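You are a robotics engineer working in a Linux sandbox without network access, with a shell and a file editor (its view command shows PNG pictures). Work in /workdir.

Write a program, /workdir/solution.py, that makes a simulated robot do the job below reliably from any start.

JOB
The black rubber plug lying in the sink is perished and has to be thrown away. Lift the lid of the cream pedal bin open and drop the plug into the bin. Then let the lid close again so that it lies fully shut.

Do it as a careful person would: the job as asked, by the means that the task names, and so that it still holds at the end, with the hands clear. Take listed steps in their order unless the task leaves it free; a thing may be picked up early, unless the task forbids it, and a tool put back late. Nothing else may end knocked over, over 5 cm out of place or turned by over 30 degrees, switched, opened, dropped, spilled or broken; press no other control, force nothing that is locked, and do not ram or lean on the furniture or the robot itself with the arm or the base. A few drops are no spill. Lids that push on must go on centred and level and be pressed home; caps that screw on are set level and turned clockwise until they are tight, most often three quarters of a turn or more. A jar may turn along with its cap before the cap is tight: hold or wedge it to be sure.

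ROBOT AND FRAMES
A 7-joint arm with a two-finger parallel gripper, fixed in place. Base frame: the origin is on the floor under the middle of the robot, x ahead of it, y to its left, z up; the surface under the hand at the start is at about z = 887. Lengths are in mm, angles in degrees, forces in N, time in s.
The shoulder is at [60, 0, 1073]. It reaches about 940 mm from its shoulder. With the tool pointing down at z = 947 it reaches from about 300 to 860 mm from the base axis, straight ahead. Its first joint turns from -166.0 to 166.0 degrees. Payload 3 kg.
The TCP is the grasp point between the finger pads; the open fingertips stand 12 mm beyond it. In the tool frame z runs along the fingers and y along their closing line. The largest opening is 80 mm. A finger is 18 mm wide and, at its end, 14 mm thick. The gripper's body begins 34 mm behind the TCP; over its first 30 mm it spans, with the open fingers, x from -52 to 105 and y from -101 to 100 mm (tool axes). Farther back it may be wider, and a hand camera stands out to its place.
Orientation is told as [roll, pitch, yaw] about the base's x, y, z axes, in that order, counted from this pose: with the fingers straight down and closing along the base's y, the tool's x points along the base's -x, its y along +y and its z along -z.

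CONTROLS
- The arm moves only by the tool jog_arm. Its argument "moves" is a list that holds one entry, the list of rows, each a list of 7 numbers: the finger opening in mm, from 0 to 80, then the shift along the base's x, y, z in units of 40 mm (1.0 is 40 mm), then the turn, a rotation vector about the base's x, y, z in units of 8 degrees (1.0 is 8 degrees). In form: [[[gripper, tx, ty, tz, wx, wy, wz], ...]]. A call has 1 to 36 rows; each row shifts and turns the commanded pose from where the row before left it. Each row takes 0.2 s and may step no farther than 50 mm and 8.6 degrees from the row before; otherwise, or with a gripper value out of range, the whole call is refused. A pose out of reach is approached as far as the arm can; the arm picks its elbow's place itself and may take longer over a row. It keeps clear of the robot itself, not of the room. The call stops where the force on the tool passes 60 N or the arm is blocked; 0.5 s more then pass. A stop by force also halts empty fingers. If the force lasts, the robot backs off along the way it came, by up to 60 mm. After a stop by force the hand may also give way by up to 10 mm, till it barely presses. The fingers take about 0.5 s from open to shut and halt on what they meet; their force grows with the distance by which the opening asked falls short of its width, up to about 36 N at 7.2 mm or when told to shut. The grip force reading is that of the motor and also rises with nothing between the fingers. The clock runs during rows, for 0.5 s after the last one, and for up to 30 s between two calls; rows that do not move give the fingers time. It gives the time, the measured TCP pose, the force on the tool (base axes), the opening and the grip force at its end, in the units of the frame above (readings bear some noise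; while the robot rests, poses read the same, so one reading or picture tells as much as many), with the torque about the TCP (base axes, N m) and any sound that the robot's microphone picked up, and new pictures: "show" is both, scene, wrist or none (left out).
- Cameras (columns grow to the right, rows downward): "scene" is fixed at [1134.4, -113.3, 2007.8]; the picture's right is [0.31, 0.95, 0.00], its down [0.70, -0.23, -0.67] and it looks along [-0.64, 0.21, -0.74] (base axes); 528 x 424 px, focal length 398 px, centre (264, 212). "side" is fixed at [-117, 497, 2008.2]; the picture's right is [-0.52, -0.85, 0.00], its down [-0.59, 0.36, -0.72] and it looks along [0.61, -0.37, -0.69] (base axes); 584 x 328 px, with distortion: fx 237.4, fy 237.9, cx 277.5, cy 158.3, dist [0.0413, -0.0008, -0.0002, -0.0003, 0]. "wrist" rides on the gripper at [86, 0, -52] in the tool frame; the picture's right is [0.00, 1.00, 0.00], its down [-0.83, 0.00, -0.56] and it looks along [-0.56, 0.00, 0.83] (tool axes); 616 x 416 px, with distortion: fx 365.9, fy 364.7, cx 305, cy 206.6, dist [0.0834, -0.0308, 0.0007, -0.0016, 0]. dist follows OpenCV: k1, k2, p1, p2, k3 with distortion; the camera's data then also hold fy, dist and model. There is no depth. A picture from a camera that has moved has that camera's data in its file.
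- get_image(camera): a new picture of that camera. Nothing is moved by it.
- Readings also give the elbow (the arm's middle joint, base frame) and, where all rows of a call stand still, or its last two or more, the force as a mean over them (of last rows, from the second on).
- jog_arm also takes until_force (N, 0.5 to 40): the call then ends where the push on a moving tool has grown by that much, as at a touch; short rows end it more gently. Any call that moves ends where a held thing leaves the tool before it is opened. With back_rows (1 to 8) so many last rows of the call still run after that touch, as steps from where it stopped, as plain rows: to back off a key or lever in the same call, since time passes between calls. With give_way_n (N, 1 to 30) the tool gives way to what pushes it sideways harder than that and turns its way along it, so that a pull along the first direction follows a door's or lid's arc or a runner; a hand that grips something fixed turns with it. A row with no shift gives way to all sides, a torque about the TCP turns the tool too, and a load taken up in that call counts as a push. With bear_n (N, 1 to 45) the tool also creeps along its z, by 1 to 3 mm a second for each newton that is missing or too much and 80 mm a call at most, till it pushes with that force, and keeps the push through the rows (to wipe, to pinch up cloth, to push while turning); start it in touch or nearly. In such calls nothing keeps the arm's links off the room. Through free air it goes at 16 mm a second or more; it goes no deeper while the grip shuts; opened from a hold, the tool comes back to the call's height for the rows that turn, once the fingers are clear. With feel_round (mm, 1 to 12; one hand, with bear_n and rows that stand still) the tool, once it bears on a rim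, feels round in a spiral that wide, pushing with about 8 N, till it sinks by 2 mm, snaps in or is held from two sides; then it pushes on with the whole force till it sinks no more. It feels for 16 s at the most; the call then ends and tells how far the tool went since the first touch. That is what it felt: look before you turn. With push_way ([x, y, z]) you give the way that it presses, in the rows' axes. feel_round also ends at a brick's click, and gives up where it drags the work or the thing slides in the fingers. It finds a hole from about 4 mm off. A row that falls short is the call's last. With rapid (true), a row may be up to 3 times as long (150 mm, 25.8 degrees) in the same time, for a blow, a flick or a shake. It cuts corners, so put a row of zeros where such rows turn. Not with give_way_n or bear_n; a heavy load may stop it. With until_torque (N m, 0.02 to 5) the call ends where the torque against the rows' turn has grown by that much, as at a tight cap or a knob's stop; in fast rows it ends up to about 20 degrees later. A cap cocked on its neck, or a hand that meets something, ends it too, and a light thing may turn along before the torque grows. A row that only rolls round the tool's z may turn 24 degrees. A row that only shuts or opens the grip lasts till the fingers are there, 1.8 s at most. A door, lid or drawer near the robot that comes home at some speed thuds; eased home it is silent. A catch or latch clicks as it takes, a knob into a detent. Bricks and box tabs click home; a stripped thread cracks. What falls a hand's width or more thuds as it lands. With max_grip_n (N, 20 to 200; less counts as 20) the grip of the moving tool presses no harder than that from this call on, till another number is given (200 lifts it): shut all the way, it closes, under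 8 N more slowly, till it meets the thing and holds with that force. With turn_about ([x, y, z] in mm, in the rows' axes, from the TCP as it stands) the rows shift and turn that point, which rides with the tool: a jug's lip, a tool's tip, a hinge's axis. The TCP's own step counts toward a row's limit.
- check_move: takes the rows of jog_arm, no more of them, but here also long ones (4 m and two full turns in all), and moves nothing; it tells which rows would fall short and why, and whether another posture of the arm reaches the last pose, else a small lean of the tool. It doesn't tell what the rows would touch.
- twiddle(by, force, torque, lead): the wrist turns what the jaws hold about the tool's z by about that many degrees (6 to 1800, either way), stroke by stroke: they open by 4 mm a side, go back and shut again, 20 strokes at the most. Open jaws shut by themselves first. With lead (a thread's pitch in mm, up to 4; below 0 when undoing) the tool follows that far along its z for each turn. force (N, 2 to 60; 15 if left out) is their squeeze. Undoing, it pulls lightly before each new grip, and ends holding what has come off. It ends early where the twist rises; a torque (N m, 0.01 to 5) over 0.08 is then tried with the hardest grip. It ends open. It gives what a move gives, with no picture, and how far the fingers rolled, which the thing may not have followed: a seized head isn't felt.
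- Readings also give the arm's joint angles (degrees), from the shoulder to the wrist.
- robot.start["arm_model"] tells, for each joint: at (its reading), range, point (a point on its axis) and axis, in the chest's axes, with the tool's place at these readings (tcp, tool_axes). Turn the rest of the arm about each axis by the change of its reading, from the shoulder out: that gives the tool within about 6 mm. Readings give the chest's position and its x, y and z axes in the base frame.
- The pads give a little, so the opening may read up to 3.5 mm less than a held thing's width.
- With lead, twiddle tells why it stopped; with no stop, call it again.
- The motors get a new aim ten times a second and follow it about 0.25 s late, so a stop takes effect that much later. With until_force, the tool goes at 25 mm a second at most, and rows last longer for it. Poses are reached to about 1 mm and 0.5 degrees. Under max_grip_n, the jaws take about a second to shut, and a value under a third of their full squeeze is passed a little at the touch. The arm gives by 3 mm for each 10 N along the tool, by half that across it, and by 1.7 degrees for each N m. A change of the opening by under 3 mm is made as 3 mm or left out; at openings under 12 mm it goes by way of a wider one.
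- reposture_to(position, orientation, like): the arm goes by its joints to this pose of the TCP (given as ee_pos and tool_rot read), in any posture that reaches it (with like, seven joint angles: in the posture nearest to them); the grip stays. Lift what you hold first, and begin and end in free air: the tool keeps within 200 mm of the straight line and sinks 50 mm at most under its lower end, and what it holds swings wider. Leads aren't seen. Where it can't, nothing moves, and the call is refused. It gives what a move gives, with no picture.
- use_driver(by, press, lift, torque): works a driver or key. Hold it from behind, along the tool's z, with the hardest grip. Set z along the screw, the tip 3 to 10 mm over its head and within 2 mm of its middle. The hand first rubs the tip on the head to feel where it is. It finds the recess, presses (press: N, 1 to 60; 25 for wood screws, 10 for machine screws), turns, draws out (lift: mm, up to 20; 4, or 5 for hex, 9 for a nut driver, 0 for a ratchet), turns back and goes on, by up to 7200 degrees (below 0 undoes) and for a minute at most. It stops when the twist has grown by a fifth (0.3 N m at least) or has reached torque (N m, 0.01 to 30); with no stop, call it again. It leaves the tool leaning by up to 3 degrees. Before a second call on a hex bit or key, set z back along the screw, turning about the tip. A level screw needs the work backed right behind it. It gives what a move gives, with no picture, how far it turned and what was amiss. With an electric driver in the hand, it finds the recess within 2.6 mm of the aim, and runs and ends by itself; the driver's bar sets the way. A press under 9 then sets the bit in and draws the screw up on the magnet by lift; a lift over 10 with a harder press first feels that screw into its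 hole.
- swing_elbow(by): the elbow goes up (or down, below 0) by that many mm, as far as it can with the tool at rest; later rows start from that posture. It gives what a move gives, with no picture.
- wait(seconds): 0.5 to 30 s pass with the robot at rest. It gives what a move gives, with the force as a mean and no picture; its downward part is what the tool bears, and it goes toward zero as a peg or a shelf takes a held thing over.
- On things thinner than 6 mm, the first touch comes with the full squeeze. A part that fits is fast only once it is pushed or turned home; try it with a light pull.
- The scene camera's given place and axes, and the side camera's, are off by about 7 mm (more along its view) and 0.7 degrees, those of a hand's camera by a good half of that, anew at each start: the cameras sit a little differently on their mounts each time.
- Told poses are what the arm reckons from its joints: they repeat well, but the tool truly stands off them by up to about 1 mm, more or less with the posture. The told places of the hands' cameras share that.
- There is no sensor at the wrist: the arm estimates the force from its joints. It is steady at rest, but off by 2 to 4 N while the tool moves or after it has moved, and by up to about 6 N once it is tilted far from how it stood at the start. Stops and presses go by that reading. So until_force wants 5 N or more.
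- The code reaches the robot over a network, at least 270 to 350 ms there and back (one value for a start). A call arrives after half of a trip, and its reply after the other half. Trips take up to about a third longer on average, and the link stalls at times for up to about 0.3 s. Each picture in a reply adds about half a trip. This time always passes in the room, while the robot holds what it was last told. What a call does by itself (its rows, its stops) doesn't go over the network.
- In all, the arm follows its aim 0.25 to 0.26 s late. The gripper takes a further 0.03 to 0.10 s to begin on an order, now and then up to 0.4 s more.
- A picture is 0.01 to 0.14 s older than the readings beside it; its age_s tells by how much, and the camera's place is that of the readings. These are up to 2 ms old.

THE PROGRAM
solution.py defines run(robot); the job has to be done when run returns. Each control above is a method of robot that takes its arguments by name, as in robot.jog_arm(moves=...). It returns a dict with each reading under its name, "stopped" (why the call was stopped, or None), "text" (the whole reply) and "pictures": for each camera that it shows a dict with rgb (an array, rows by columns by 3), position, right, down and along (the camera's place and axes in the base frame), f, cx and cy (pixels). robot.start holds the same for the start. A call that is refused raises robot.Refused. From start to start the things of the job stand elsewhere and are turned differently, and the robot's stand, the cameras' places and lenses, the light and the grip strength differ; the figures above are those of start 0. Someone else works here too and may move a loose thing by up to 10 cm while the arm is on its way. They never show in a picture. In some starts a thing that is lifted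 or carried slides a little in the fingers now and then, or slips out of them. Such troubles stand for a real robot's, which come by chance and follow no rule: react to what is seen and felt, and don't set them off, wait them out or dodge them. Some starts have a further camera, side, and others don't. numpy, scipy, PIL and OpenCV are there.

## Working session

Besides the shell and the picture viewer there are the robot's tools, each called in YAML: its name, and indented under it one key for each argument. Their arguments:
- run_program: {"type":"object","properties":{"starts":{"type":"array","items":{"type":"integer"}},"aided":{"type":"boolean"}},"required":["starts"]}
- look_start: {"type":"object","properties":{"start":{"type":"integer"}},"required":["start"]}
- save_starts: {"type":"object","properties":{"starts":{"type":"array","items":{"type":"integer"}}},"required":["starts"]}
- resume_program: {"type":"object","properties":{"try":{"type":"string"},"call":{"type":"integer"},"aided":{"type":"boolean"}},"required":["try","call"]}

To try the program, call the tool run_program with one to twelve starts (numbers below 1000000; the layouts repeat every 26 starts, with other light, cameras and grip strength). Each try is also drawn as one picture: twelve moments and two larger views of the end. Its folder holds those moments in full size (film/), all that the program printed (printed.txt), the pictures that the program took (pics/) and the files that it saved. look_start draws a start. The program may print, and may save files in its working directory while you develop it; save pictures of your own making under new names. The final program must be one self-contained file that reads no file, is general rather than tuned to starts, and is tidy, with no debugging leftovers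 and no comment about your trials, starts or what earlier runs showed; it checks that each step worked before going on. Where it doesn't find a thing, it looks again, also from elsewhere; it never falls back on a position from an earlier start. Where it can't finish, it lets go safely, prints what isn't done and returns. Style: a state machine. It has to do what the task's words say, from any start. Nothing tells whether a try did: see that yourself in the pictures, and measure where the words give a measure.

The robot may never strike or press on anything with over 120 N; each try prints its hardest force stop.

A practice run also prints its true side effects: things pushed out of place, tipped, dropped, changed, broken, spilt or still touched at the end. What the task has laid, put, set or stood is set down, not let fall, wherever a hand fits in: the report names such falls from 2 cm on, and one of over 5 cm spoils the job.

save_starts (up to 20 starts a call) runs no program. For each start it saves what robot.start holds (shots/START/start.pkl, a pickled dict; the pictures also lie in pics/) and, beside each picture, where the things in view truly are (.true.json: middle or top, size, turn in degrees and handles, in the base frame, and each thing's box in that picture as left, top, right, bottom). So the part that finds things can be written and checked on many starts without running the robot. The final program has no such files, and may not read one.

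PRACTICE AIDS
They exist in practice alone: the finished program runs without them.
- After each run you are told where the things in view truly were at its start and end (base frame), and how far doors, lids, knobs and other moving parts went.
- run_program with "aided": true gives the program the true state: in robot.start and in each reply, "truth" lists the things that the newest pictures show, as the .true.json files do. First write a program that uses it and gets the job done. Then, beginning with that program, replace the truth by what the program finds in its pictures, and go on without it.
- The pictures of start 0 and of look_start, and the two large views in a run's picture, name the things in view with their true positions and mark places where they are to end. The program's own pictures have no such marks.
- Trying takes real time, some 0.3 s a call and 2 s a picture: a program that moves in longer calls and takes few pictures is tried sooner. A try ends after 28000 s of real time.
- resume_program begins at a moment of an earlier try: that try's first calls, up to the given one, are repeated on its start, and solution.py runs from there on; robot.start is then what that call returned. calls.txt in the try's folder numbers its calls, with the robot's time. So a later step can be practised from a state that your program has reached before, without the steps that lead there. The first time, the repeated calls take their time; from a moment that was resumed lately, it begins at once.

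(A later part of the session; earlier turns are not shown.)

```bash
cd /workdir/dev && cat parts/p2.py
```

```text
# ---------------------------------------------------------------------------- pictures

def told_frame(data):
    """The place and axes that come with a picture."""
    return pose(data['position'], np.array([data['right'], data['down'], data['along']]).T)


class Picture:
    """A wrist picture. A mount is the camera's error of place and tilt, in its own axes."""

    def __init__(self, data, tool_from_camera, opening, loaded):
        self.opening, self.loaded, self.fingers_masked = opening, loaded, True
        self.frame = told_frame(data)
        self.tool = self.frame @ tool_from_camera
        self.focal = np.array([data['f'], data.get('fy', data['f'])])
        self.centre = np.array([data['cx'], data['cy']])
        self.dist = np.array(data.get('dist', np.zeros(5)), float)
        rgb = np.asarray(data['rgb'], np.float32)
        self.size = np.array(rgb.shape[1::-1])
        self.grey = cv2.GaussianBlur(rgb[..., :2].mean(2), (0, 0), 0.7) + 12

    def with_fingers(self):
        twin = copy.copy(self)
        twin.fingers_masked = False
        return twin

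    def camera(self, mount):
        return self.frame @ pose(mount[:3], turn(mount[3:], 1))

    def through_lens(self, local):
        depth = np.maximum(local[..., 2], 1)
        x, y = local[..., 0] / depth, local[..., 1] / depth
        k1, k2, p1, p2, k3 = self.dist
        r2 = np.minimum(x * x + y * y, 2)
        scale = 1 + r2 * (k1 + r2 * (k2 + r2 * k3)) + 2 * np.clip(p1 * y + p2 * x, -0.1, 0.1)
        return np.stack([x * scale + p2 * r2, y * scale + p1 * r2], -1) * self.focal + self.centre

    def project(self, points, mount):
        return self.through_lens(into(self.camera(mount), points))

    def shows(self, pixels):
        """Which pixels lie in the picture, clear of the fingers and of what they hold."""
        inside = ((pixels > 3) & (pixels < self.size - 4)).all(-1)
        x, y = np.moveaxis((pixels - self.centre) / self.focal, -1, 0)
        half = self.opening / 2
        fingers = (y > 0.24) & (abs(x) > (half - 11) / 98) & (abs(x) < (half + 20) / 88 + 1.6 * (y - 0.24))
        return inside & ~(fingers & self.fingers_masked) & ~(self.loaded & (y > 0.05) & (abs(x) < 0.36))

    def sample(self, pixels):
        flat = np.clip(pixels, -9, 9999).astype(np.float32).reshape(-1, 2)
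        rows = np.resize(flat, (len(flat) // 1024 + 1, 1024, 2))
        values = cv2.remap(self.grey, rows, None, cv2.INTER_LINEAR, borderMode=cv2.BORDER_REPLICATE)
        return values.ravel()[:len(flat)].reshape(pixels.shape[:-1])

    def contrast(self, dark, bright, scale=0.5):
        """From -1 to 1: how much darker the first pixels are than the second; 0 if unseen."""
        ratio = np.log(self.sample(bright) / self.sample(dark))
        return np.tanh(ratio / scale) * (self.shows(dark) & self.shows(bright))

    def find_edges(self, pixels, normals, signed, reach):
        """The best step in brightness near each pixel along its normal, and if it is a clear one."""
        offsets = np.arange(-reach - 1.5, reach + 1.6, 0.5)
        profile = self.sample(pixels[:, None] + offsets[:, None] * normals[:, None])
        slope = profile[:, 4:] - profile[:, :-4]
        weight = np.where(slope > 0, 1, 0.5 * ~signed[:, None])
        slope = abs(slope)
        offsets, strength = offsets[2:-2], slope / profile[:, 2:-2]
        peak = (slope[:, 1:-1] >= slope[:, :-2]) & (slope[:, 1:-1] > slope[:, 2:])
        merit = peak * (weight * np.tanh(strength / 0.6) * np.exp(-0.7 * (offsets / reach) ** 2))[:, 1:-1]
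        rows, best = np.arange(len(pixels)), merit.argmax(1) + 1
        before, at, after = (slope[rows, best + k] for k in (-1, 0, 1))
        shift = offsets[best] + 0.25 * (after - before) / np.maximum(2 * at - before - after, 1e-6)
        clear = (merit.max(1) > 0.03) & (at > 5)
        return pixels + np.where(clear, shift, 0)[:, None] * normals, clear


# An outline has one row for each point: its place, the edge's direction, a direction toward
# the brighter side, and 1 if that side is known to be brighter.

def outline(points, along, brighter, signed=True):
    return np.concatenate([*np.broadcast_arrays(points, along, brighter),
                           np.full((len(points), 1), float(signed))], 1)


def line(start, end, count, brighter, signed=True):
    return outline(np.linspace(start, end, count), unit(np.subtract(end, start)), brighter, signed)


def moved(frame, edges):
    axes = frame[:3, :3].T
    return np.hstack([out_of(frame, edges[:, :3]), edges[:, 3:6] @ axes, edges[:, 6:9] @ axes, edges[:, 9:]])


class Solid:
    """A convex part of a thing, black or bright. Its silhouette has a point every so many degrees of view."""

    def __init__(self, corners, black, on_lid=False, spacing=0.6):
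        hull = ConvexHull(corners)
        self.corners, self.faces = corners[hull.vertices], np.unique(hull.equations.round(4), axis=0)
        self.black, self.on_lid, self.spacing = black, on_lid, np.radians(spacing)

    def silhouette(self, eye):
        normal = self.faces[(self.faces @ np.append(eye, 1)).argmax(), :3]
        rays = self.corners - eye
        flat = np.delete(rays / np.maximum(-rays @ normal, 1)[:, None], abs(normal).argmax(), 1)
        order = cv2.convexHull(np.ascontiguousarray(flat, np.float32), returnPoints=False).ravel()
        ring = self.corners[np.append(order, order[0])]
        swept = np.append(0, length(np.diff(unit(ring - eye), axis=0)).cumsum())
        places = np.interp(np.arange(self.spacing / 2, swept[-1], self.spacing), swept, np.arange(len(ring)))
        sides = np.diff(ring, axis=0)[places.astype(int)]
        points = ring[places.astype(int)] + sides * (places % 1)[:, None]
        across = unit(np.cross(sides, points - eye))
        outward = across * np.sign((across * (points - self.corners.mean(0))).sum(1, keepdims=True))
        return outline(points, unit(sides), outward if self.black else -outward, self.black)

    def hides(self, points, eye):
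        heights = points @ self.faces[:, :3].T + self.faces[:, 3] + 0.3
        climbs = (eye - points) @ self.faces[:, :3].T
        crossings = -heights / np.where(climbs == 0, 1e-9, climbs)
        enters, leaves = np.where(climbs < 0, crossings, 0), np.where(climbs < 0, 1, crossings)
        return enters.max(1, initial=0) < leaves.min(1, initial=1)


def lathed(*profile):
    return np.vstack([heading(np.arange(0, 360, 7.5)) * radius + Z * height for radius, height in profile])


def rounded(box, radius):
    """The corners of a box whose upright edges are rounded."""
    out = heading(np.arange(15, 360, 30))
    ring = np.where(out > 0, box[1] - radius, box[0] + radius) + out * radius / np.cos(np.radians(15))
    return np.vstack([ring * [1, 1, 0] + Z * height for height in box[:, 2]])


DRUM_PARTS = [Solid(lathed((BODY_RADIUS, FOOT_TOP), (BODY_RADIUS, COLLAR_FOOT + 1)), False, spacing=1.5),
              Solid(lathed((COLLAR_RADIUS, COLLAR_FOOT), (COLLAR_RADIUS, BIN_HEIGHT)), True, spacing=1.0)]
DOME_PART = Solid(lathed(*LID_PROFILE), False, on_lid=True, spacing=1.0)
TAB_PART = Solid(rounded(TAB, 4), True, on_lid=True, spacing=0.3)
FITTINGS = [Solid(rounded(HINGE_BLOCK, 2), True), Solid(rounded(PEDAL, 6), True)]
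BIN_PARTS = [*DRUM_PARTS, *FITTINGS, DOME_PART, TAB_PART]
DISC_PART = Solid(lathed(*DISC_PROFILE), True)
KNOB_PART = Solid(lathed(*KNOB_PROFILE), False, spacing=1.0)


def bin_outline(parts, eye, angle):
    """What the eye sees of these parts' silhouettes with the lid at this angle (bin frame)."""
    frames = {False: np.eye(4), True: lid_swing(angle)}
    edges = np.vstack([moved(frames[part.on_lid], part.silhouette(into(frames[part.on_lid], eye))) for part in parts])
    for part in BIN_PARTS:
        edges = edges[~part.hides(into(frames[part.on_lid], edges[:, :3]), into(frames[part.on_lid], eye))]
    return edges


def plug_outline(eye):
    disc, knob = DISC_PART.silhouette(eye), KNOB_PART.silhouette(eye)
    return np.vstack([disc[~KNOB_PART.hides(disc[:, :3], eye)], knob[~DISC_PART.hides(knob[:, :3], eye)]])


def rim_outline():
    """The rims of the two bowls (sink frame)."""
    edges, inner = [], np.append(BOWL_HALF - BOWL_CORNER, 0)
    for quarter in range(0, 360, 90):
        first, second = (np.sign(heading(quarter + k)) * inner for k in (-45, 45))
        out, bend = heading(quarter), heading(quarter + np.array([22.5, 45, 67.5]))
        edges.append(line(first + out * BOWL_CORNER, second + out * BOWL_CORNER, 11, out))
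        edges.append(outline(second + bend * BOWL_CORNER, np.cross(Z, bend), bend))
    edges = np.vstack(edges)
    return np.vstack([edges, moved(pose(Y * BOWL_PITCH), edges)])


def pad_outline(opening):
    """The edges of the black finger pads (tool frame)."""
    edges, inner = [], opening / 2
    for side in (-1, 1):
        back = side * (inner + PAD_THICK)
        edges += [line([8.8, back, -6], [8.8, back, 6], 12, side * Y),
                  line([8.8, side * (inner + 2), PAD_TIP], [8.8, side * (inner + 7), PAD_TIP], 6, Z, False),
                  line([8.8, back + side, PAD_TIP], [8.8, back + 3 * side, PAD_TIP], 4, Z, False)]
    return np.vstack(edges)


def drawn(picture, edges, mount):
    """Pixels of an outline (base frame), with normals toward the brighter side."""
    points = edges[..., :3]
    pixels, ahead, bright = picture.project([points, points + edges[..., 3:6], points + edges[..., 6:9]], mount)
    normals = unit((ahead - pixels)[..., ::-1] * [1, -1])
    return pixels, normals * np.where((normals * (bright - pixels)).sum(-1, keepdims=True) < 0, -1, 1)


def evidence(picture, edges, mount, leeway, shifts=np.zeros(3)):
    """How well an outline (base frame) fits the picture within the leeway, for each of the shifts given to it."""
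    points = edges[:, :3] + shifts[..., None, :]
    gaps = np.maximum(leeway * picture.focal[0] / length(edges[:, :3] - picture.frame[:3, 3]), 2.5)
    normals = drawn(picture, edges, mount)[1] * gaps[:, None]
    pixels = picture.project(points, mount)
    contrast = picture.contrast(pixels - normals, pixels + normals)
    contrast = np.where(edges[:, 9] > 0, contrast, np.maximum(contrast, np.minimum(-contrast, 0.7 + contrast)))
    return ((contrast - 0.15) * picture.shows(pixels)).sum(-1)


class Match:
    """Points of an outline, paired with the edges that a picture shows near them."""

    def __init__(self, picture, edges, frame, mount, reach):
        pixels, normals = drawn(picture, moved(frame, edges), mount)
        seen = picture.shows(pixels)
        found, clear = picture.find_edges(pixels, normals, edges[:, 9] > 0, reach)
        keep = seen & clear
        self.picture, self.expected = picture, seen.sum()
        self.points, self.pixels, self.normals = edges[keep, :3], found[keep], normals[keep]

    def errors(self, frame, mount):
        return ((self.picture.project(out_of(frame, self.points), mount) - self.pixels) * self.normals).sum(1)


def fit(things, start, spread, mount_of, reaches):
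    """Adjust parameters until outlines lie on the pictures' edges.

    A thing is (picture, frame_of(parameters), outline_of(eye)); spread tells how far each
    parameter is expected from its start. Gives the parameters and, for each thing, the number
    of its points that lie on an edge and the number that should be in view.
    """
    start, spread = np.asarray(start, float), np.asarray(spread, float)
    change = np.zeros(len(start))

    def match(values, reach):
        mount = mount_of(values)
        return [Match(picture, outline_of(into(frame_of(values), picture.camera(mount)[:3, 3])),
                      frame_of(values), mount, reach) for picture, frame_of, outline_of in things]

    def errors(matches, values):
        return [m.errors(thing[1](values), mount_of(values)) for m, thing in zip(matches, things)]

    def misfit(trial, matches, scale):
        error = np.concatenate(errors(matches, start + trial * spread)) / scale
        return np.append(np.sign(error) * np.sqrt(np.log1p(error ** 2)) * min(scale, 1), trial)

    for reach in reaches:
        matches = match(start + change * spread, reach)
        change = least_squares(misfit, change, args=(matches, reach / 4), max_nfev=12, ftol=1e-4).x
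    values = start + change * spread
    matches = match(values, 3)
    return values, np.array([[(abs(e) < 1.5).sum(), m.expected] for m, e in zip(matches, errors(matches, values))])


def share_seen(counts):
    seen, expected = counts.sum(0)
    return seen / max(expected, 20)


# ---------------------------------------------------------------------------- searches

def search_mount(pictures):
    """The camera's error of place, from where it shows the finger pads."""
    shifts = grid(np.arange(-10, 10.1, 0.5), np.arange(-10, 10.1, 0.5), np.arange(-22, 22.1, 1)).reshape(-1, 3)
    score = sum(evidence(p.with_fingers(), moved(p.tool, pad_outline(p.opening)), np.zeros(6), 0,
                         -shifts @ p.frame[:3, :3].T) for p in pictures)
    return np.append(shifts[score.argmax()], np.zeros(3))


def search_sink(pictures, mount):
    """Rough x, y, z and yaw of the sink, by laying the bowls' rims on a plan view."""
    cell, rim = 8.0, rim_outline()
    ground = grid(np.arange(-900, 1700, cell), np.arange(-1700, 1700, cell), [WORKTOP_Z])[:, :, 0]
    slopes, views = np.zeros(ground.shape[:2] + (2,), np.float32), np.zeros(ground.shape[:2], np.float32)
    for picture in pictures:
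        pixels = picture.project(ground, mount)
        seen = cv2.erode(picture.shows(pixels).astype(np.uint8), np.ones((5, 5)))
        plan = cv2.GaussianBlur(np.log(picture.sample(pixels)), (0, 0), 1.2)
        slope = np.stack(np.gradient(plan), -1)
        slopes += slope * (seen / (length(slope) + 0.05))[..., None]
        views += seen
    slopes /= np.maximum(views, 1)[..., None]
    border = int(length(rim[:, :3]).max() / cell) + 2
    places = ground[border:-border, border:-border]
    rows, columns = places.shape[:2]
    best = (-np.inf, None)
    for yaw in np.arange(-120, 120, 2.0):
        score = np.zeros((rows, columns), np.float32)
        for edge in moved(upright(0, 0, 0, yaw), rim).astype(np.float32):
            i, j = np.rint(edge[:2] / cell).astype(int) + border
            window = slopes[i:i + rows, j:j + columns]
            score += window[..., 0] * edge[6] + window[..., 1] * edge[7]
        score[places @ heading(yaw) < -WORKTOP_LOW[0]] = -np.inf  # the robot stands in front
        if score.max() > best[0]:
            best = (score.max(), np.append(places.reshape(-1, 3)[score.argmax()], yaw))
    return best[1]


def support(pictures, mount, frame, parts, angle, shifts=np.zeros(3)):
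    """How well these parts of a bin that stands at the frame fit the pictures."""
    outlines = [bin_outline(parts, into(frame, p.camera(mount)[:3, 3]), angle) for p in pictures]
    return sum(evidence(p, moved(frame, edges), mount, 2.5, shifts) for p, edges in zip(pictures, outlines))


def search_bin(pictures, mount, sink, angle):
    """Rough frame of a bin that stands on the draining board with its lid at about this angle."""
    tiles = out_of(sink, grid(np.arange(-240, 241, 40), np.arange(-620, -219, 40), [0]).reshape(-1, 3))
    shifts = grid(np.arange(-18, 19, 4), np.arange(-18, 19, 4), [0]).reshape(-1, 3) @ sink[:3, :3].T
    parts = DRUM_PARTS + [DOME_PART] * (angle < 10)
    scores = np.array([support(pictures, mount, pose(tile), parts, 0, shifts) for tile in tiles])
    place = (tiles[:, None] + shifts).reshape(-1, 3)[scores.argmax()]
    place = fit([(p, pose, lambda eye: bin_outline(parts, eye, 0)) for p in pictures], place, [5, 5, 0.5],
                lambda _: mount, (6,))[0]
    parts = [part for part in BIN_PARTS if part not in parts]
    return max((upright(*place, yaw) for yaw in range(0, 360, 2)),
               key=lambda frame: support(pictures, mount, frame, parts, angle))


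def search_lid(pictures, mount, frame, angles):
    """The one of these angles that fits the lid best."""
    return max(angles, key=lambda angle: support(pictures, mount, frame, BIN_PARTS, angle))


class Sight:
    """Finds things in wrist pictures, once an overview has shown it the sink and how the camera sits."""

    SPREAD = [3, 3, 4, 0.3, 0.3, 0.3, 20, 20, 15, 3]  # of the mount and of the sink's x, y, z and yaw

    def __init__(self, overview):
        rim = rim_outline()
        self.landmarks = [(p, lambda values: upright(*values[6:10]), lambda _: rim) for p in overview]
        self.landmarks += self.pads(overview)
        mount = search_mount(overview)
        self.values, counts = fit(self.landmarks, [*mount, *search_sink(overview, mount)], self.SPREAD,
                                  lambda values: values[:6], (12, 6, 3))
        if share_seen(counts[:len(overview)]) < 0.35:
            raise Snag('no sink is seen')

    @property
    def mount(self):
        return self.values[:6]

    @property
    def sink(self):
        return upright(*self.values[6:])

    @staticmethod
    def pads(pictures):
        return [(p.with_fingers(), lambda _, p=p: p.tool, lambda _, p=p: pad_outline(p.opening))
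                for p in pictures if not p.loaded]

    def fit_bin(self, pictures, frame, lid):
        """How well a bin near this frame and lid angle fits, and the best values.

        The body, the lid and the black parts that tell the heading each have to be seen; a little
        less is asked of the black parts, which often stand against a dark background.
        """
        def bin_frame(values):
            return upright(values[10], values[11], values[8] + values[12], values[13])

        def lid_frame(values):
            return bin_frame(values) @ lid_swing(values[14] - lid)

        things = [(p, lid_frame if parts[0].on_lid else bin_frame, functools.partial(bin_outline, parts, angle=lid))
                  for parts in (DRUM_PARTS, FITTINGS, [DOME_PART], [TAB_PART]) for p in pictures]
        values, counts = fit(things + self.landmarks + self.pads(pictures),
                             [*self.values, *frame[:2, 3], 0, bearing(frame[:3, 0]), lid],
                             self.SPREAD + [6, 6, 0.5, 3, 3], lambda values: values[:6], (8, 4, 3))
        drum, fittings, dome, tab = np.split(counts[:len(things)], 4)
        share = min(share_seen(drum + fittings), share_seen(dome + tab), share_seen(fittings + tab) + 0.1)
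        return share, values[:10], bin_frame(values), values[14]

    def find_bin(self, pictures, last_frame, last_lid):
        """The bin's frame and its lid's angle; the place where it was last seen is tried first."""
        def frames():
            if last_frame is not None:
                yield last_frame
            for lid in sorted((0, LID_OPEN), key=lambda angle: abs(angle - last_lid)):
                yield search_bin(pictures, self.mount, self.sink, lid)

        for frame in frames():
            lids = {search_lid(pictures, self.mount, frame, angles) for angles in (range(0, 40), range(40, 96))}
            fits = [self.fit_bin(pictures, frame, lid) for lid in lids | {round(last_lid)}]
            share, values, frame, lid = max(fits, key=lambda found: found[0])
            if share > 0.5:
                self.values = values
                return frame, lid
        raise Snag('no bin is seen standing by the sink')

    def follow_up(self, pictures, frame, outline_of, spread):
        """A thing's frame, shifted and tilted to fit the pictures, and the share of its outline that the last shows."""
        def adjusted(change):
            return frame @ pose(change[:3], turn(X, change[3]) @ turn(Y, change[4]))

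        change, counts = fit([(p, adjusted, outline_of) for p in pictures], np.zeros(5), spread,
                             lambda _: self.mount, (16, 10, 6, 3))
        return adjusted(change), share_seen(counts[-1:])

    def in_the_open(self, points):
        """Which points aren't hidden by the curve where a bowl's floor rises to its wall."""
        points = into(self.sink, points)
        return (points[..., 2] > 10 - BOWL_DEPTH) | (bowl_distance(points) < -BOWL_CURVE)

    def plug_scores(self, picture, centres, axes):
        """Up to 1: how much like the plug a disc at each centre looks, dark all round and with a shiny knob."""
        out, centres = heading(np.arange(0, 360, 15)) @ axes.T, centres[:, None]
        inner, outer = (picture.project(centres + out * (PLUG_RADIUS + gap), self.mount) for gap in (-3, 3))
        contrast = picture.contrast(inner, outer, 0.2)
        if axes[2, 2] < 0:
            return contrast.mean(1) - 0.5 * contrast.std(1)
        contrast = np.ma.array(contrast, mask=~self.in_the_open(centres + out * PLUG_RADIUS))
        knob = out * np.resize([8, 8, 3], len(out))[:, None] + axes[:, 2] * KNOB_PROFILE[-1][1]
        shine = np.quantile(picture.contrast(inner, picture.project(centres + knob, self.mount)), 0.75, axis=1)
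        return np.minimum((contrast.mean(1) - 0.5 * contrast.std(1)).filled(0), shine + 0.2)

    def find_plug(self, picture, spots):
        """The score and the frame of what looks most like the plug on these spots of a level surface."""
        def sighting(tilt, yaws):
            centres = spots + Z * (PLUG_HEIGHT + PLUG_RADIUS * np.sin(np.radians(tilt)))
            lies = turn(Z, yaws) @ turn(Y, tilt)
            scores = np.array([self.plug_scores(picture, centres, axes) for axes in lies])
            lie, spot = np.unravel_index(scores.argmax(), scores.shape)
            frame, share = self.follow_plug([picture], pose(centres[spot], lies[lie]))
            return scores.max() + share - tilt / 600, scores.max(), frame

        found = [sighting(0, [0])]
        if found[0][1] < PLUG_SURE:
            found += [sighting(tilt, np.arange(0, 360, 20)) for tilt in PLUG_TILTS]
        return max(found, key=lambda candidate: candidate[0])[1:]

    def follow_plug(self, pictures, frame):
        def outline_of(eye):
            edges = plug_outline(eye)
            return edges[self.in_the_open(out_of(frame, edges[:, :3]))]
        return self.follow_up(pictures, frame, outline_of, [3, 3, 2, 2, 2])
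```

```bash
cd /workdir/dev && cat parts/p3.py
```

```text
# ---------------------------------------------------------------------------- arm model

def link_frames(joints):
    """Poses of the seven links and of the tool, for joint readings of shape (..., 7)."""
    angles = np.radians(joints * JOINT_SIGN + JOINT_ZERO)
    cos, sin = np.cos(angles)[..., None], np.sin(angles)[..., None]
    frames = np.empty(angles.shape[:-1] + (8, 4, 4))
    frame = np.broadcast_to(pose(SHOULDER), frames[..., 0, :, :].shape)
    for k, link in enumerate(LINKS):
        frame = (frame.reshape(-1, 4) @ link).reshape(frame.shape)
        if k < 7:
            x, y, c, s = frame[..., 0], frame[..., 1], cos[..., k, :], sin[..., k, :]
            frame[..., 0], frame[..., 1] = x * c + y * s, y * c - x * s
        frames[..., k, :, :] = frame
    return frames


def tool_pose(joints):
    return link_frames(joints)[..., 7, :, :]


def pose_gap(start, end):
    """The shift and the rotation vector (degrees) that lead from one pose to another."""
    rotation = end[..., :3, :3] @ np.swapaxes(start[..., :3, :3], -1, -2)
    sine = (rotation - np.swapaxes(rotation, -1, -2))[..., [2, 0, 1], [1, 2, 0]] / 2
    angle = np.arctan2(length(sine), (np.trace(rotation, axis1=-2, axis2=-1) - 1) / 2)
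    return end[..., :3, 3] - start[..., :3, 3], unit(sine) * np.degrees(angle)[..., None]


def solve(joints, goal, rounds):
    """Bring the tool to the goal with the least joint motion, as the arm itself does.

    Gives the joints and whether they reach the goal.
    """
    for _ in range(rounds):
        frames = link_frames(joints)
        shift, spin = pose_gap(frames[..., 7, :, :], goal)
        axes = frames[..., :7, :3, 2] * JOINT_SIGN[:, None]
        levers = (frames[..., 7:, :3, 3] - frames[..., :7, :3, 3]) / 1000
        effect = np.concatenate([np.cross(axes, levers), axes], -1)
        wanted = np.concatenate([shift / 1000, np.radians(spin)], -1)[..., None]
        step = effect @ np.linalg.solve(np.swapaxes(effect, -1, -2) @ effect + 5e-5 * np.eye(6), wanted)
        step = np.degrees(step[..., 0])
        step /= np.maximum(abs(step).max(-1, keepdims=True) / 25, 1)
        joints = np.clip(joints + step, *JOINT_RANGE)
    shift, spin = pose_gap(tool_pose(joints), goal)
    return joints, (length(shift) < 1.5) & (length(spin) < 1)


def finger_balls(opening):
    return np.array([(0, side * (opening / 2 + out), z, radius)
                     for side in (-1, 1) for out, z, radius in ((7, 2, 14), (13, -20, 18))])


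def self_clearance(centres):
    """How far the arm's balls stay from each other, from the robot's column and from its mast."""
    gaps = [rod_distance(centres, *rod) - BALL_RADII for rod in MAST]
    outer = BALL_LINKS >= 4
    gaps.append(rod_distance(centres[..., outer, :], *COLUMN) - BALL_RADII[outer])
    first, second = SELF_PAIRS
    gaps.append(length(centres[..., first, :] - centres[..., second, :]) - BALL_RADII[first] - BALL_RADII[second])
    return np.concatenate(gaps, -1).min(-1)


class Room:
    """Where the sink unit and the bin stand, and how far the lid is open."""

    SPOTS = grid(np.arange(-210, 211, 3), np.arange(-210, 211, 3), [0]).reshape(-1, 3)

    def __init__(self, sink, bin_frame, lid):
        self.sink, self.bin, self.lid = sink, bin_frame, lid

    def furniture_distance(self, points):
        points = into(self.sink, points)
        height = points[..., 2]
        inside = -bowl_distance(points) + np.minimum(height, 0) * 0.03  # the bowls taper
        hollow = BOWL_FILLET - beyond(BOWL_FILLET - np.stack([inside, height + BOWL_DEPTH], -1))
        hollow = np.where((height > 0) & (inside > 0), np.hypot(height, inside), hollow)
        block = box_distance(points, np.append(WORKTOP_LOW, -1000), np.append(WORKTOP_HIGH, 5))
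        return np.min([np.maximum(block, hollow)] + [box_distance(points, *box) for box in FIXED_BOXES]
                      + [rod_distance(points, *rod) for rod in TAP_RODS], 0)

    def bin_distance(self, points, lid):
        points = into(self.bin, points)
        on_lid = into(lid_swing(lid), points)
        return np.min([drum_distance(points, BIN_RADIUS, 0, BIN_HEIGHT + 2), box_distance(points, *PEDAL),
                       box_distance(points, *HINGE_BLOCK), box_distance(on_lid, *TAB)]
                      + [drum_distance(on_lid, radius, LID_FOOT, top + 4) for radius, top in LID_PROFILE[1:-1]], 0)

    def distance(self, points, lid):
        return np.minimum(self.furniture_distance(points), self.bin_distance(points, lid))

    def clearance(self, joints, tool_balls, lid):
        """The least gap round the arm and the further balls that ride on its tool."""
        frames = link_frames(joints)
        centres = np.concatenate([carried(frames[..., k, :, :], balls[:, :3])
                                  for k, balls in [*BALLS.items(), (7, tool_balls)]], -2)
        gaps = self.distance(centres, lid) - np.append(BALL_RADII, tool_balls[:, 3])
        return np.minimum(gaps.min(-1), self_clearance(centres[..., :len(BALL_RADII), :]))

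    def resting_spots(self, middle):
        """A fine grid of the spots round this one (sink frame), on its level, where a thing can lie."""
        spots = middle + self.SPOTS
        level = bowl_distance(spots) < -BOWL_CURVE if middle[2] < 0 else bowl_distance(spots) > 0
        spots = out_of(self.sink, spots[level])
        return spots[(self.over_worktop(spots) > 0) & (length(into(self.bin, spots)) > BIN_RADIUS + 20)]

    def bin_spots(self):
        """The same for the bin's floor."""
        return out_of(self.bin, self.SPOTS[length(self.SPOTS) < BODY_RADIUS - 20] + Z * FOOT_TOP)

    def over_worktop(self, points):
        """How far inside the worktop's edge points are, seen from above."""
        return -box_distance(into(self.sink, points)[..., :2], WORKTOP_LOW, WORKTOP_HIGH)


# ---------------------------------------------------------------------------- planning

def shortfall(value, wanted):
    return np.maximum(1 - value / wanted, 0) ** 2


class Stroke:
    """Tool poses to be passed in turn, the joints at the first, and the numbers that shaped them."""

    def __init__(self, poses, joints, choice):
        self.poses, self.joints, self.choice = poses, joints, choice


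class Planner:
    """Picks strokes and routes by trying many at random on the arm's model."""

    NO_BALLS = np.zeros((0, 4))
    WANTED_GAP = 28.0
    LEAST_GAP = 4.0
    FINE = 40.0

    def __init__(self, room, random):
        self.room, self.random = room, random

    def rate(self, poses, seeds, cost, tool_balls, lids):
        """The first joints and the full cost of each stroke, with a fine for each pose it doesn't get to."""
        first, gap, slack = seeds.copy(), np.full(len(cost), np.inf), np.full(len(cost), np.inf)
        cost, alive = cost + self.FINE * len(lids), np.argsort(cost)[:len(cost) * 3 // 4]
        joints = seeds[alive]
        for k, lid in enumerate(lids):
            before = joints
            joints, reached = solve(joints, poses[alive, k], 3 if k else 20)
            if k:
                reached &= abs(joints - before).max(1) < 30
                cost[alive] += length(joints - before) / 400
            else:
                first[alive] = joints
            alive, joints = alive[reached], joints[reached]
            slack[alive] = np.minimum(slack[alive], abs(joints[:, None] - JOINT_RANGE).min((1, 2)))
            gap[alive] = np.minimum(gap[alive], self.room.clearance(joints, tool_balls, lid))
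            clear = (gap[alive] > self.LEAST_GAP) & (slack[alive] > 4)
            alive, joints = alive[clear], joints[clear]
            cost[alive] -= self.FINE
        cost += (first[:, 2] / 130) ** 2 + 3 * link_frames(first)[:, 3, 2, 2] ** 2  # the arm likes its elbow up
        return first, cost + 5 * shortfall(gap, self.WANTED_GAP) + 4 * shortfall(slack, 24)

    def stroke(self, joints, shape, ranges, tool_balls=NO_BALLS, lids=None, tries=1500):
        """The best stroke of a family: shape(choices) gives poses and costs for choices in the ranges."""
        for effort in (1, 4):
            stroke, cost = self.evolve(joints, shape, ranges, tool_balls, lids, tries * effort)
            if cost < self.FINE:
                return stroke
        raise Snag('no posture of the arm reaches there')

    def evolve(self, joints, shape, ranges, tool_balls, lids, tries):
        """Draw strokes at random, and vary the best of them less and less."""
        low, high = np.array(ranges, float).T
        choices = self.random.uniform(low, high, (tries, len(low)))
        poses, cost = shape(choices)
        lids = np.full(poses.shape[1], self.room.lid) if lids is None else lids
        seeds = self.random.uniform(*SEED_RANGE, (tries, 7))
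        seeds[:, 0] += bearing(poses[:, 0, :3, 3] - SHOULDER)
        seeds[::4] = joints
        for spread, kept in ((0.15, 60), (0.12, 40), (0.09, 25), (0.06, 15), (0.04, 8), (0.02, 4), (0, 1)):
            first, total = self.rate(poses, seeds, cost, tool_balls, lids)
            best = np.argsort(total + length(first - joints) / 300)[:kept]
            parents = np.resize(best, tries // 5)
            jitter = spread * (np.arange(len(parents)) >= kept)[:, None]
            choices = choices[parents] + jitter * (high - low) * self.random.normal(size=(len(parents), len(low)))
            choices = np.clip(choices, low, high)
            seeds = first[parents] + jitter * 150 * self.random.normal(size=(len(parents), 7))
            poses, cost = shape(choices)
        return Stroke(poses[0], seeds[0], choices[0]), total[best[0]]

    def route(self, start, goal, tool_balls, loaded):
        """Postures that lead to the goal in straight joint moves. A load stays over the worktop."""
        def gaps(joints):
            gap = self.room.clearance(joints, tool_balls, self.room.lid)
            if loaded:
                tool = tool_pose(joints)
                gap = np.min([gap, self.room.over_worktop(tool[:, :3, 3]) - 40, -100 * tool[:, 2, 2]], 0)
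            return gap

        ends = np.array([start, goal])
        end_gaps = gaps(ends)

        def is_clear(a, b):
            way = np.linspace(a, b, int(length(b - a) / 1.5) + 2)
            needed = np.minimum((end_gaps - 2 + 0.4 * length(way[:, None] - ends)).min(1), self.WANTED_GAP)
            return (gaps(way) >= needed).all()

        if is_clear(start, goal):
            return [goal]
        for count, spread in ((150, 15), (400, 28), (800, 45)):
            nodes = start + self.random.uniform(-0.2, 1.2, (count, 1)).clip(0, 1) * (goal - start)
            nodes += self.random.normal(size=(count, 7)) * self.random.uniform(0.3, 1, (count, 1)) * spread
            nodes = np.clip(nodes, JOINT_RANGE[0] + 12, JOINT_RANGE[1] - 12)
            nodes = np.vstack([ends, nodes[gaps(nodes) > self.WANTED_GAP + 10]])
            costs = length(nodes[:, None] - nodes) + 15
            for _ in range(count):
                totals, previous = dijkstra(costs, indices=1, return_predecessors=True)
                if np.isinf(totals[0]):
                    break
                chain = [0]
                while chain[-1] != 1:
                    chain.append(previous[chain[-1]])
                blocked = next(((a, b) for a, b in zip(chain, chain[1:]) if not is_clear(nodes[a], nodes[b])), None)
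                if blocked is None:
                    return list(nodes[chain[1:]])
                costs[blocked] = costs[blocked[::-1]] = np.inf
        raise Snag('no clear way leads there')

    def view(self, joints, target, wanted, leeway, tool_balls):
        """A pose that aims the camera at the target from about the wanted bearing, elevation and distance."""
        def shape(choices):
            side, elevation, distance = (wanted + choices[:, :3] * leeway).T
            axes = turn(Z, side) @ turn(Y, -90 - elevation) @ turn(Z, choices[:, 3])
            eye = target - axes[..., 2] * distance[:, None]
            tool = pose(eye, axes @ turn(X, -6)) @ np.linalg.inv(CAMERA)
            return tool[:, None], (choices[:, :3] ** 2).sum(1)
        return self.stroke(joints, shape, [(-2, 2)] * 3 + [(-180, 180)], tool_balls, tries=600)

    def lid_stroke(self, joints, start, end):
        """Fingers round the tab, along the lid's arc and off again. The choice begins with their opening."""
        angles = lid_angles(start, end)
        ranges = [(26, 76), (-1, 1), (0, 45 * (end < start)),
                  (-82, 82), (-12, 20), (-12, 12), (-22, 22),
                  (-100, 100), (-40, 75), (-55, 55), (-22, 22)]
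        return self.stroke(joints, lambda choices: lid_poses(self.room.bin, angles, choices), ranges,
                           lids=np.r_[start, angles, end, end], tries=3000)

    def pick_stroke(self, joints, plug):
        """From above the worktop down to the plug."""
        ranges = [(-180, 180), (-45, 60), (-12, 12), (-150, 150), (-150, 150)]
        return self.stroke(joints, lambda choices: pick_poses(plug, self.room.sink[2, 3], choices), ranges,
                           np.array([(0, 0, -25, 15)]), tries=2500)

    def drop_stroke(self, joints):
        """From above the open bin down into its mouth."""
        def shape(choices):
            yaw, side, lean, x, y, height = choices.T
            axes = turn(Z, side) @ turn(Y, lean) @ turn(Z, yaw) @ DOWN
            place = np.stack([x, y, BIN_HEIGHT + height], -1) - axes[..., 2] * 18
            back = unit(Z - axes[..., 2])
            poses = np.stack([self.room.bin @ pose(place + back * rise, axes) for rise in (130, 65, 0)], 1)
            load = carried(poses[:, 0], LOAD_BALLS[:, :3])
            free = (self.room.distance(load, self.room.lid) - LOAD_BALLS[:, 3]).min(1) > 20
            return poses, (lean / 40) ** 2 + (x * x + y * y) / 1500 + height / 40 + self.FINE * ~free
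        return self.stroke(joints, shape, [(-180, 180), (-180, 180), (0, 60), (-20, 35), (-30, 30), (0, 110)])


def pick_poses(plug, worktop, choices):
    """Ways down to the plug's knob, and their costs. Overturned, it is taken across its disc or by its raised edge."""
    yaw, pitch, roll, x, y = choices.T
    axes, normal = turn(Z, yaw) @ turn(Y, pitch) @ turn(X, roll) @ DOWN, plug[:3, 2]
    skew = abs(axes[..., 1] @ normal)
    misfit, grasp = (6 * skew) ** 2, np.tile(out_of(plug, Z * KNOB_GRIP), (len(choices), 1))
    if normal[2] < 0:
        by_edge = 2 + (6 * (skew - length(normal[:2]))) ** 2
        grasp = plug[:3, 3] + unit(Z - normal * normal[2]) * 20 * (by_edge < misfit)[:, None]
        misfit = np.minimum(misfit, by_edge)
    cost = misfit + ((pitch - 10) / 30) ** 2 + (roll / 20) ** 2 + (x * x + y * y) / 150 ** 2
    hover = grasp + unit(Z - 2 * axes[..., 2]) * 45
    top = np.stack([hover[:, 0] + x, hover[:, 1] + y, np.maximum(worktop + 90, grasp[:, 2] + 170)], -1)
    return np.stack([pose(place, axes) for place in [*np.linspace(top, hover, 8), grasp]], 1), cost


def lid_angles(start, end):
    return np.linspace(start, end, int(abs(end - start) / 5) + 3)


def lid_poses(bin_frame, angles, choices):
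    """Tool poses that lead the lid through the angles with its tab between the fingers, and their costs.

    A choice is the opening, the side that the camera is on, how much deeper the fingers go in at
    the top, and then the tool's bearing, lag and lean and its place along the tab, once with the
    lid shut and once with it upright. The lower finger bears the lid; the upper one pulls it over.
    """
    opening, flip = choices[:, :1, None], np.where(choices[:, 1:2] > 0, 90, -90)
    share = angles[:, None] / 90
    side, lag, lean, along = np.moveaxis(choices[:, None, 3:7] * (1 - share) + choices[:, None, 7:] * share, -1, 0)
    axes = turn(Y, lag) @ turn(X, lean) @ turn(Z, side) @ turn(Y, -90) @ turn(Z, flip)
    across = axes[..., 1] * np.sign(axes[..., 2:, 1])
    face = carried(pose(Y * along[..., None], axes), grid([-9, 0, 9], [0], np.arange(0, -43, -3)).reshape(-1, 3))
    finger = np.concatenate([face, face - across[..., None, :] * 14 * (share[..., None] < 0.15)], -2)
    outside = (np.sqrt(np.maximum((BIN_RADIUS + 6) ** 2 - finger[..., 1] ** 2, 0)) - finger[..., 0]).max(-1)
    shift = X * (outside - choices[:, 2:3] * np.clip((angles - 10) / 70, 0, 1))[..., None]
    lower = face + shift[..., None, :]
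    upper = lower + (across * opening)[..., None, :]

    def over_tab(points):
        return np.minimum(TAB[1, 0] - points[..., 0], TAB[1, 1] - abs(points[..., 1]))

    top = np.maximum(np.interp(length(upper[..., :2]) - 3, *LID_PROFILE.T, right=0), (over_tab(upper) > -2) * TAB[1, 2])
    bottom = np.where(length(lower[..., :2]) < BIN_RADIUS, LID_FOOT, np.where(over_tab(lower) > -1, TAB[0, 2], 999))
    bearing_height = (bottom - lower[..., 2]).min(-1)
    play = bearing_height - (top - upper[..., 2]).max(-1)

    place = Y * along[..., None] + shift + across * opening / 2 - axes[..., 2] * PAD_TIP + Z * bearing_height[..., None]
    swing = bin_frame @ lid_swing(angles)
    arc = swing @ pose(place, axes)
    loose = swing @ pose(place - Z * np.minimum(play / 2, 11)[..., None], axes)
    clear = loose @ pose(-Z * 45)
    poses = np.concatenate([clear[:, :1], loose[:, :1], arc[:, 1:], loose[:, -1:], clear[:, -1:]], 1)

    tilt = np.degrees(np.arccos(np.minimum(across[..., 2], 1)))
    room, hold = (play * across[..., 2]).min(1), over_tab(lower).max(-1).min(1)
    cost = ((tilt.max(1) / 45) ** 2 + (abs(side).max(1) / 90) ** 2 + (choices[:, 4:7] ** 2).sum(1) / 400
            + choices[:, 0] / 60 + choices[:, 2] / 60)
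    if angles[-1] < angles[0]:
        pulled = angles > angles[0] - 40
        hold = np.minimum(hold, over_tab(upper).max(-1)[:, pulled].min(1))
        cost += np.minimum(play[:, pulled].max(1) / 50, 2) ** 2
    cost += 6 * shortfall(room, 22) + 20 * shortfall(hold, 13)
    return poses, cost + Planner.FINE * ((room < 9) | (hold < 8))
```

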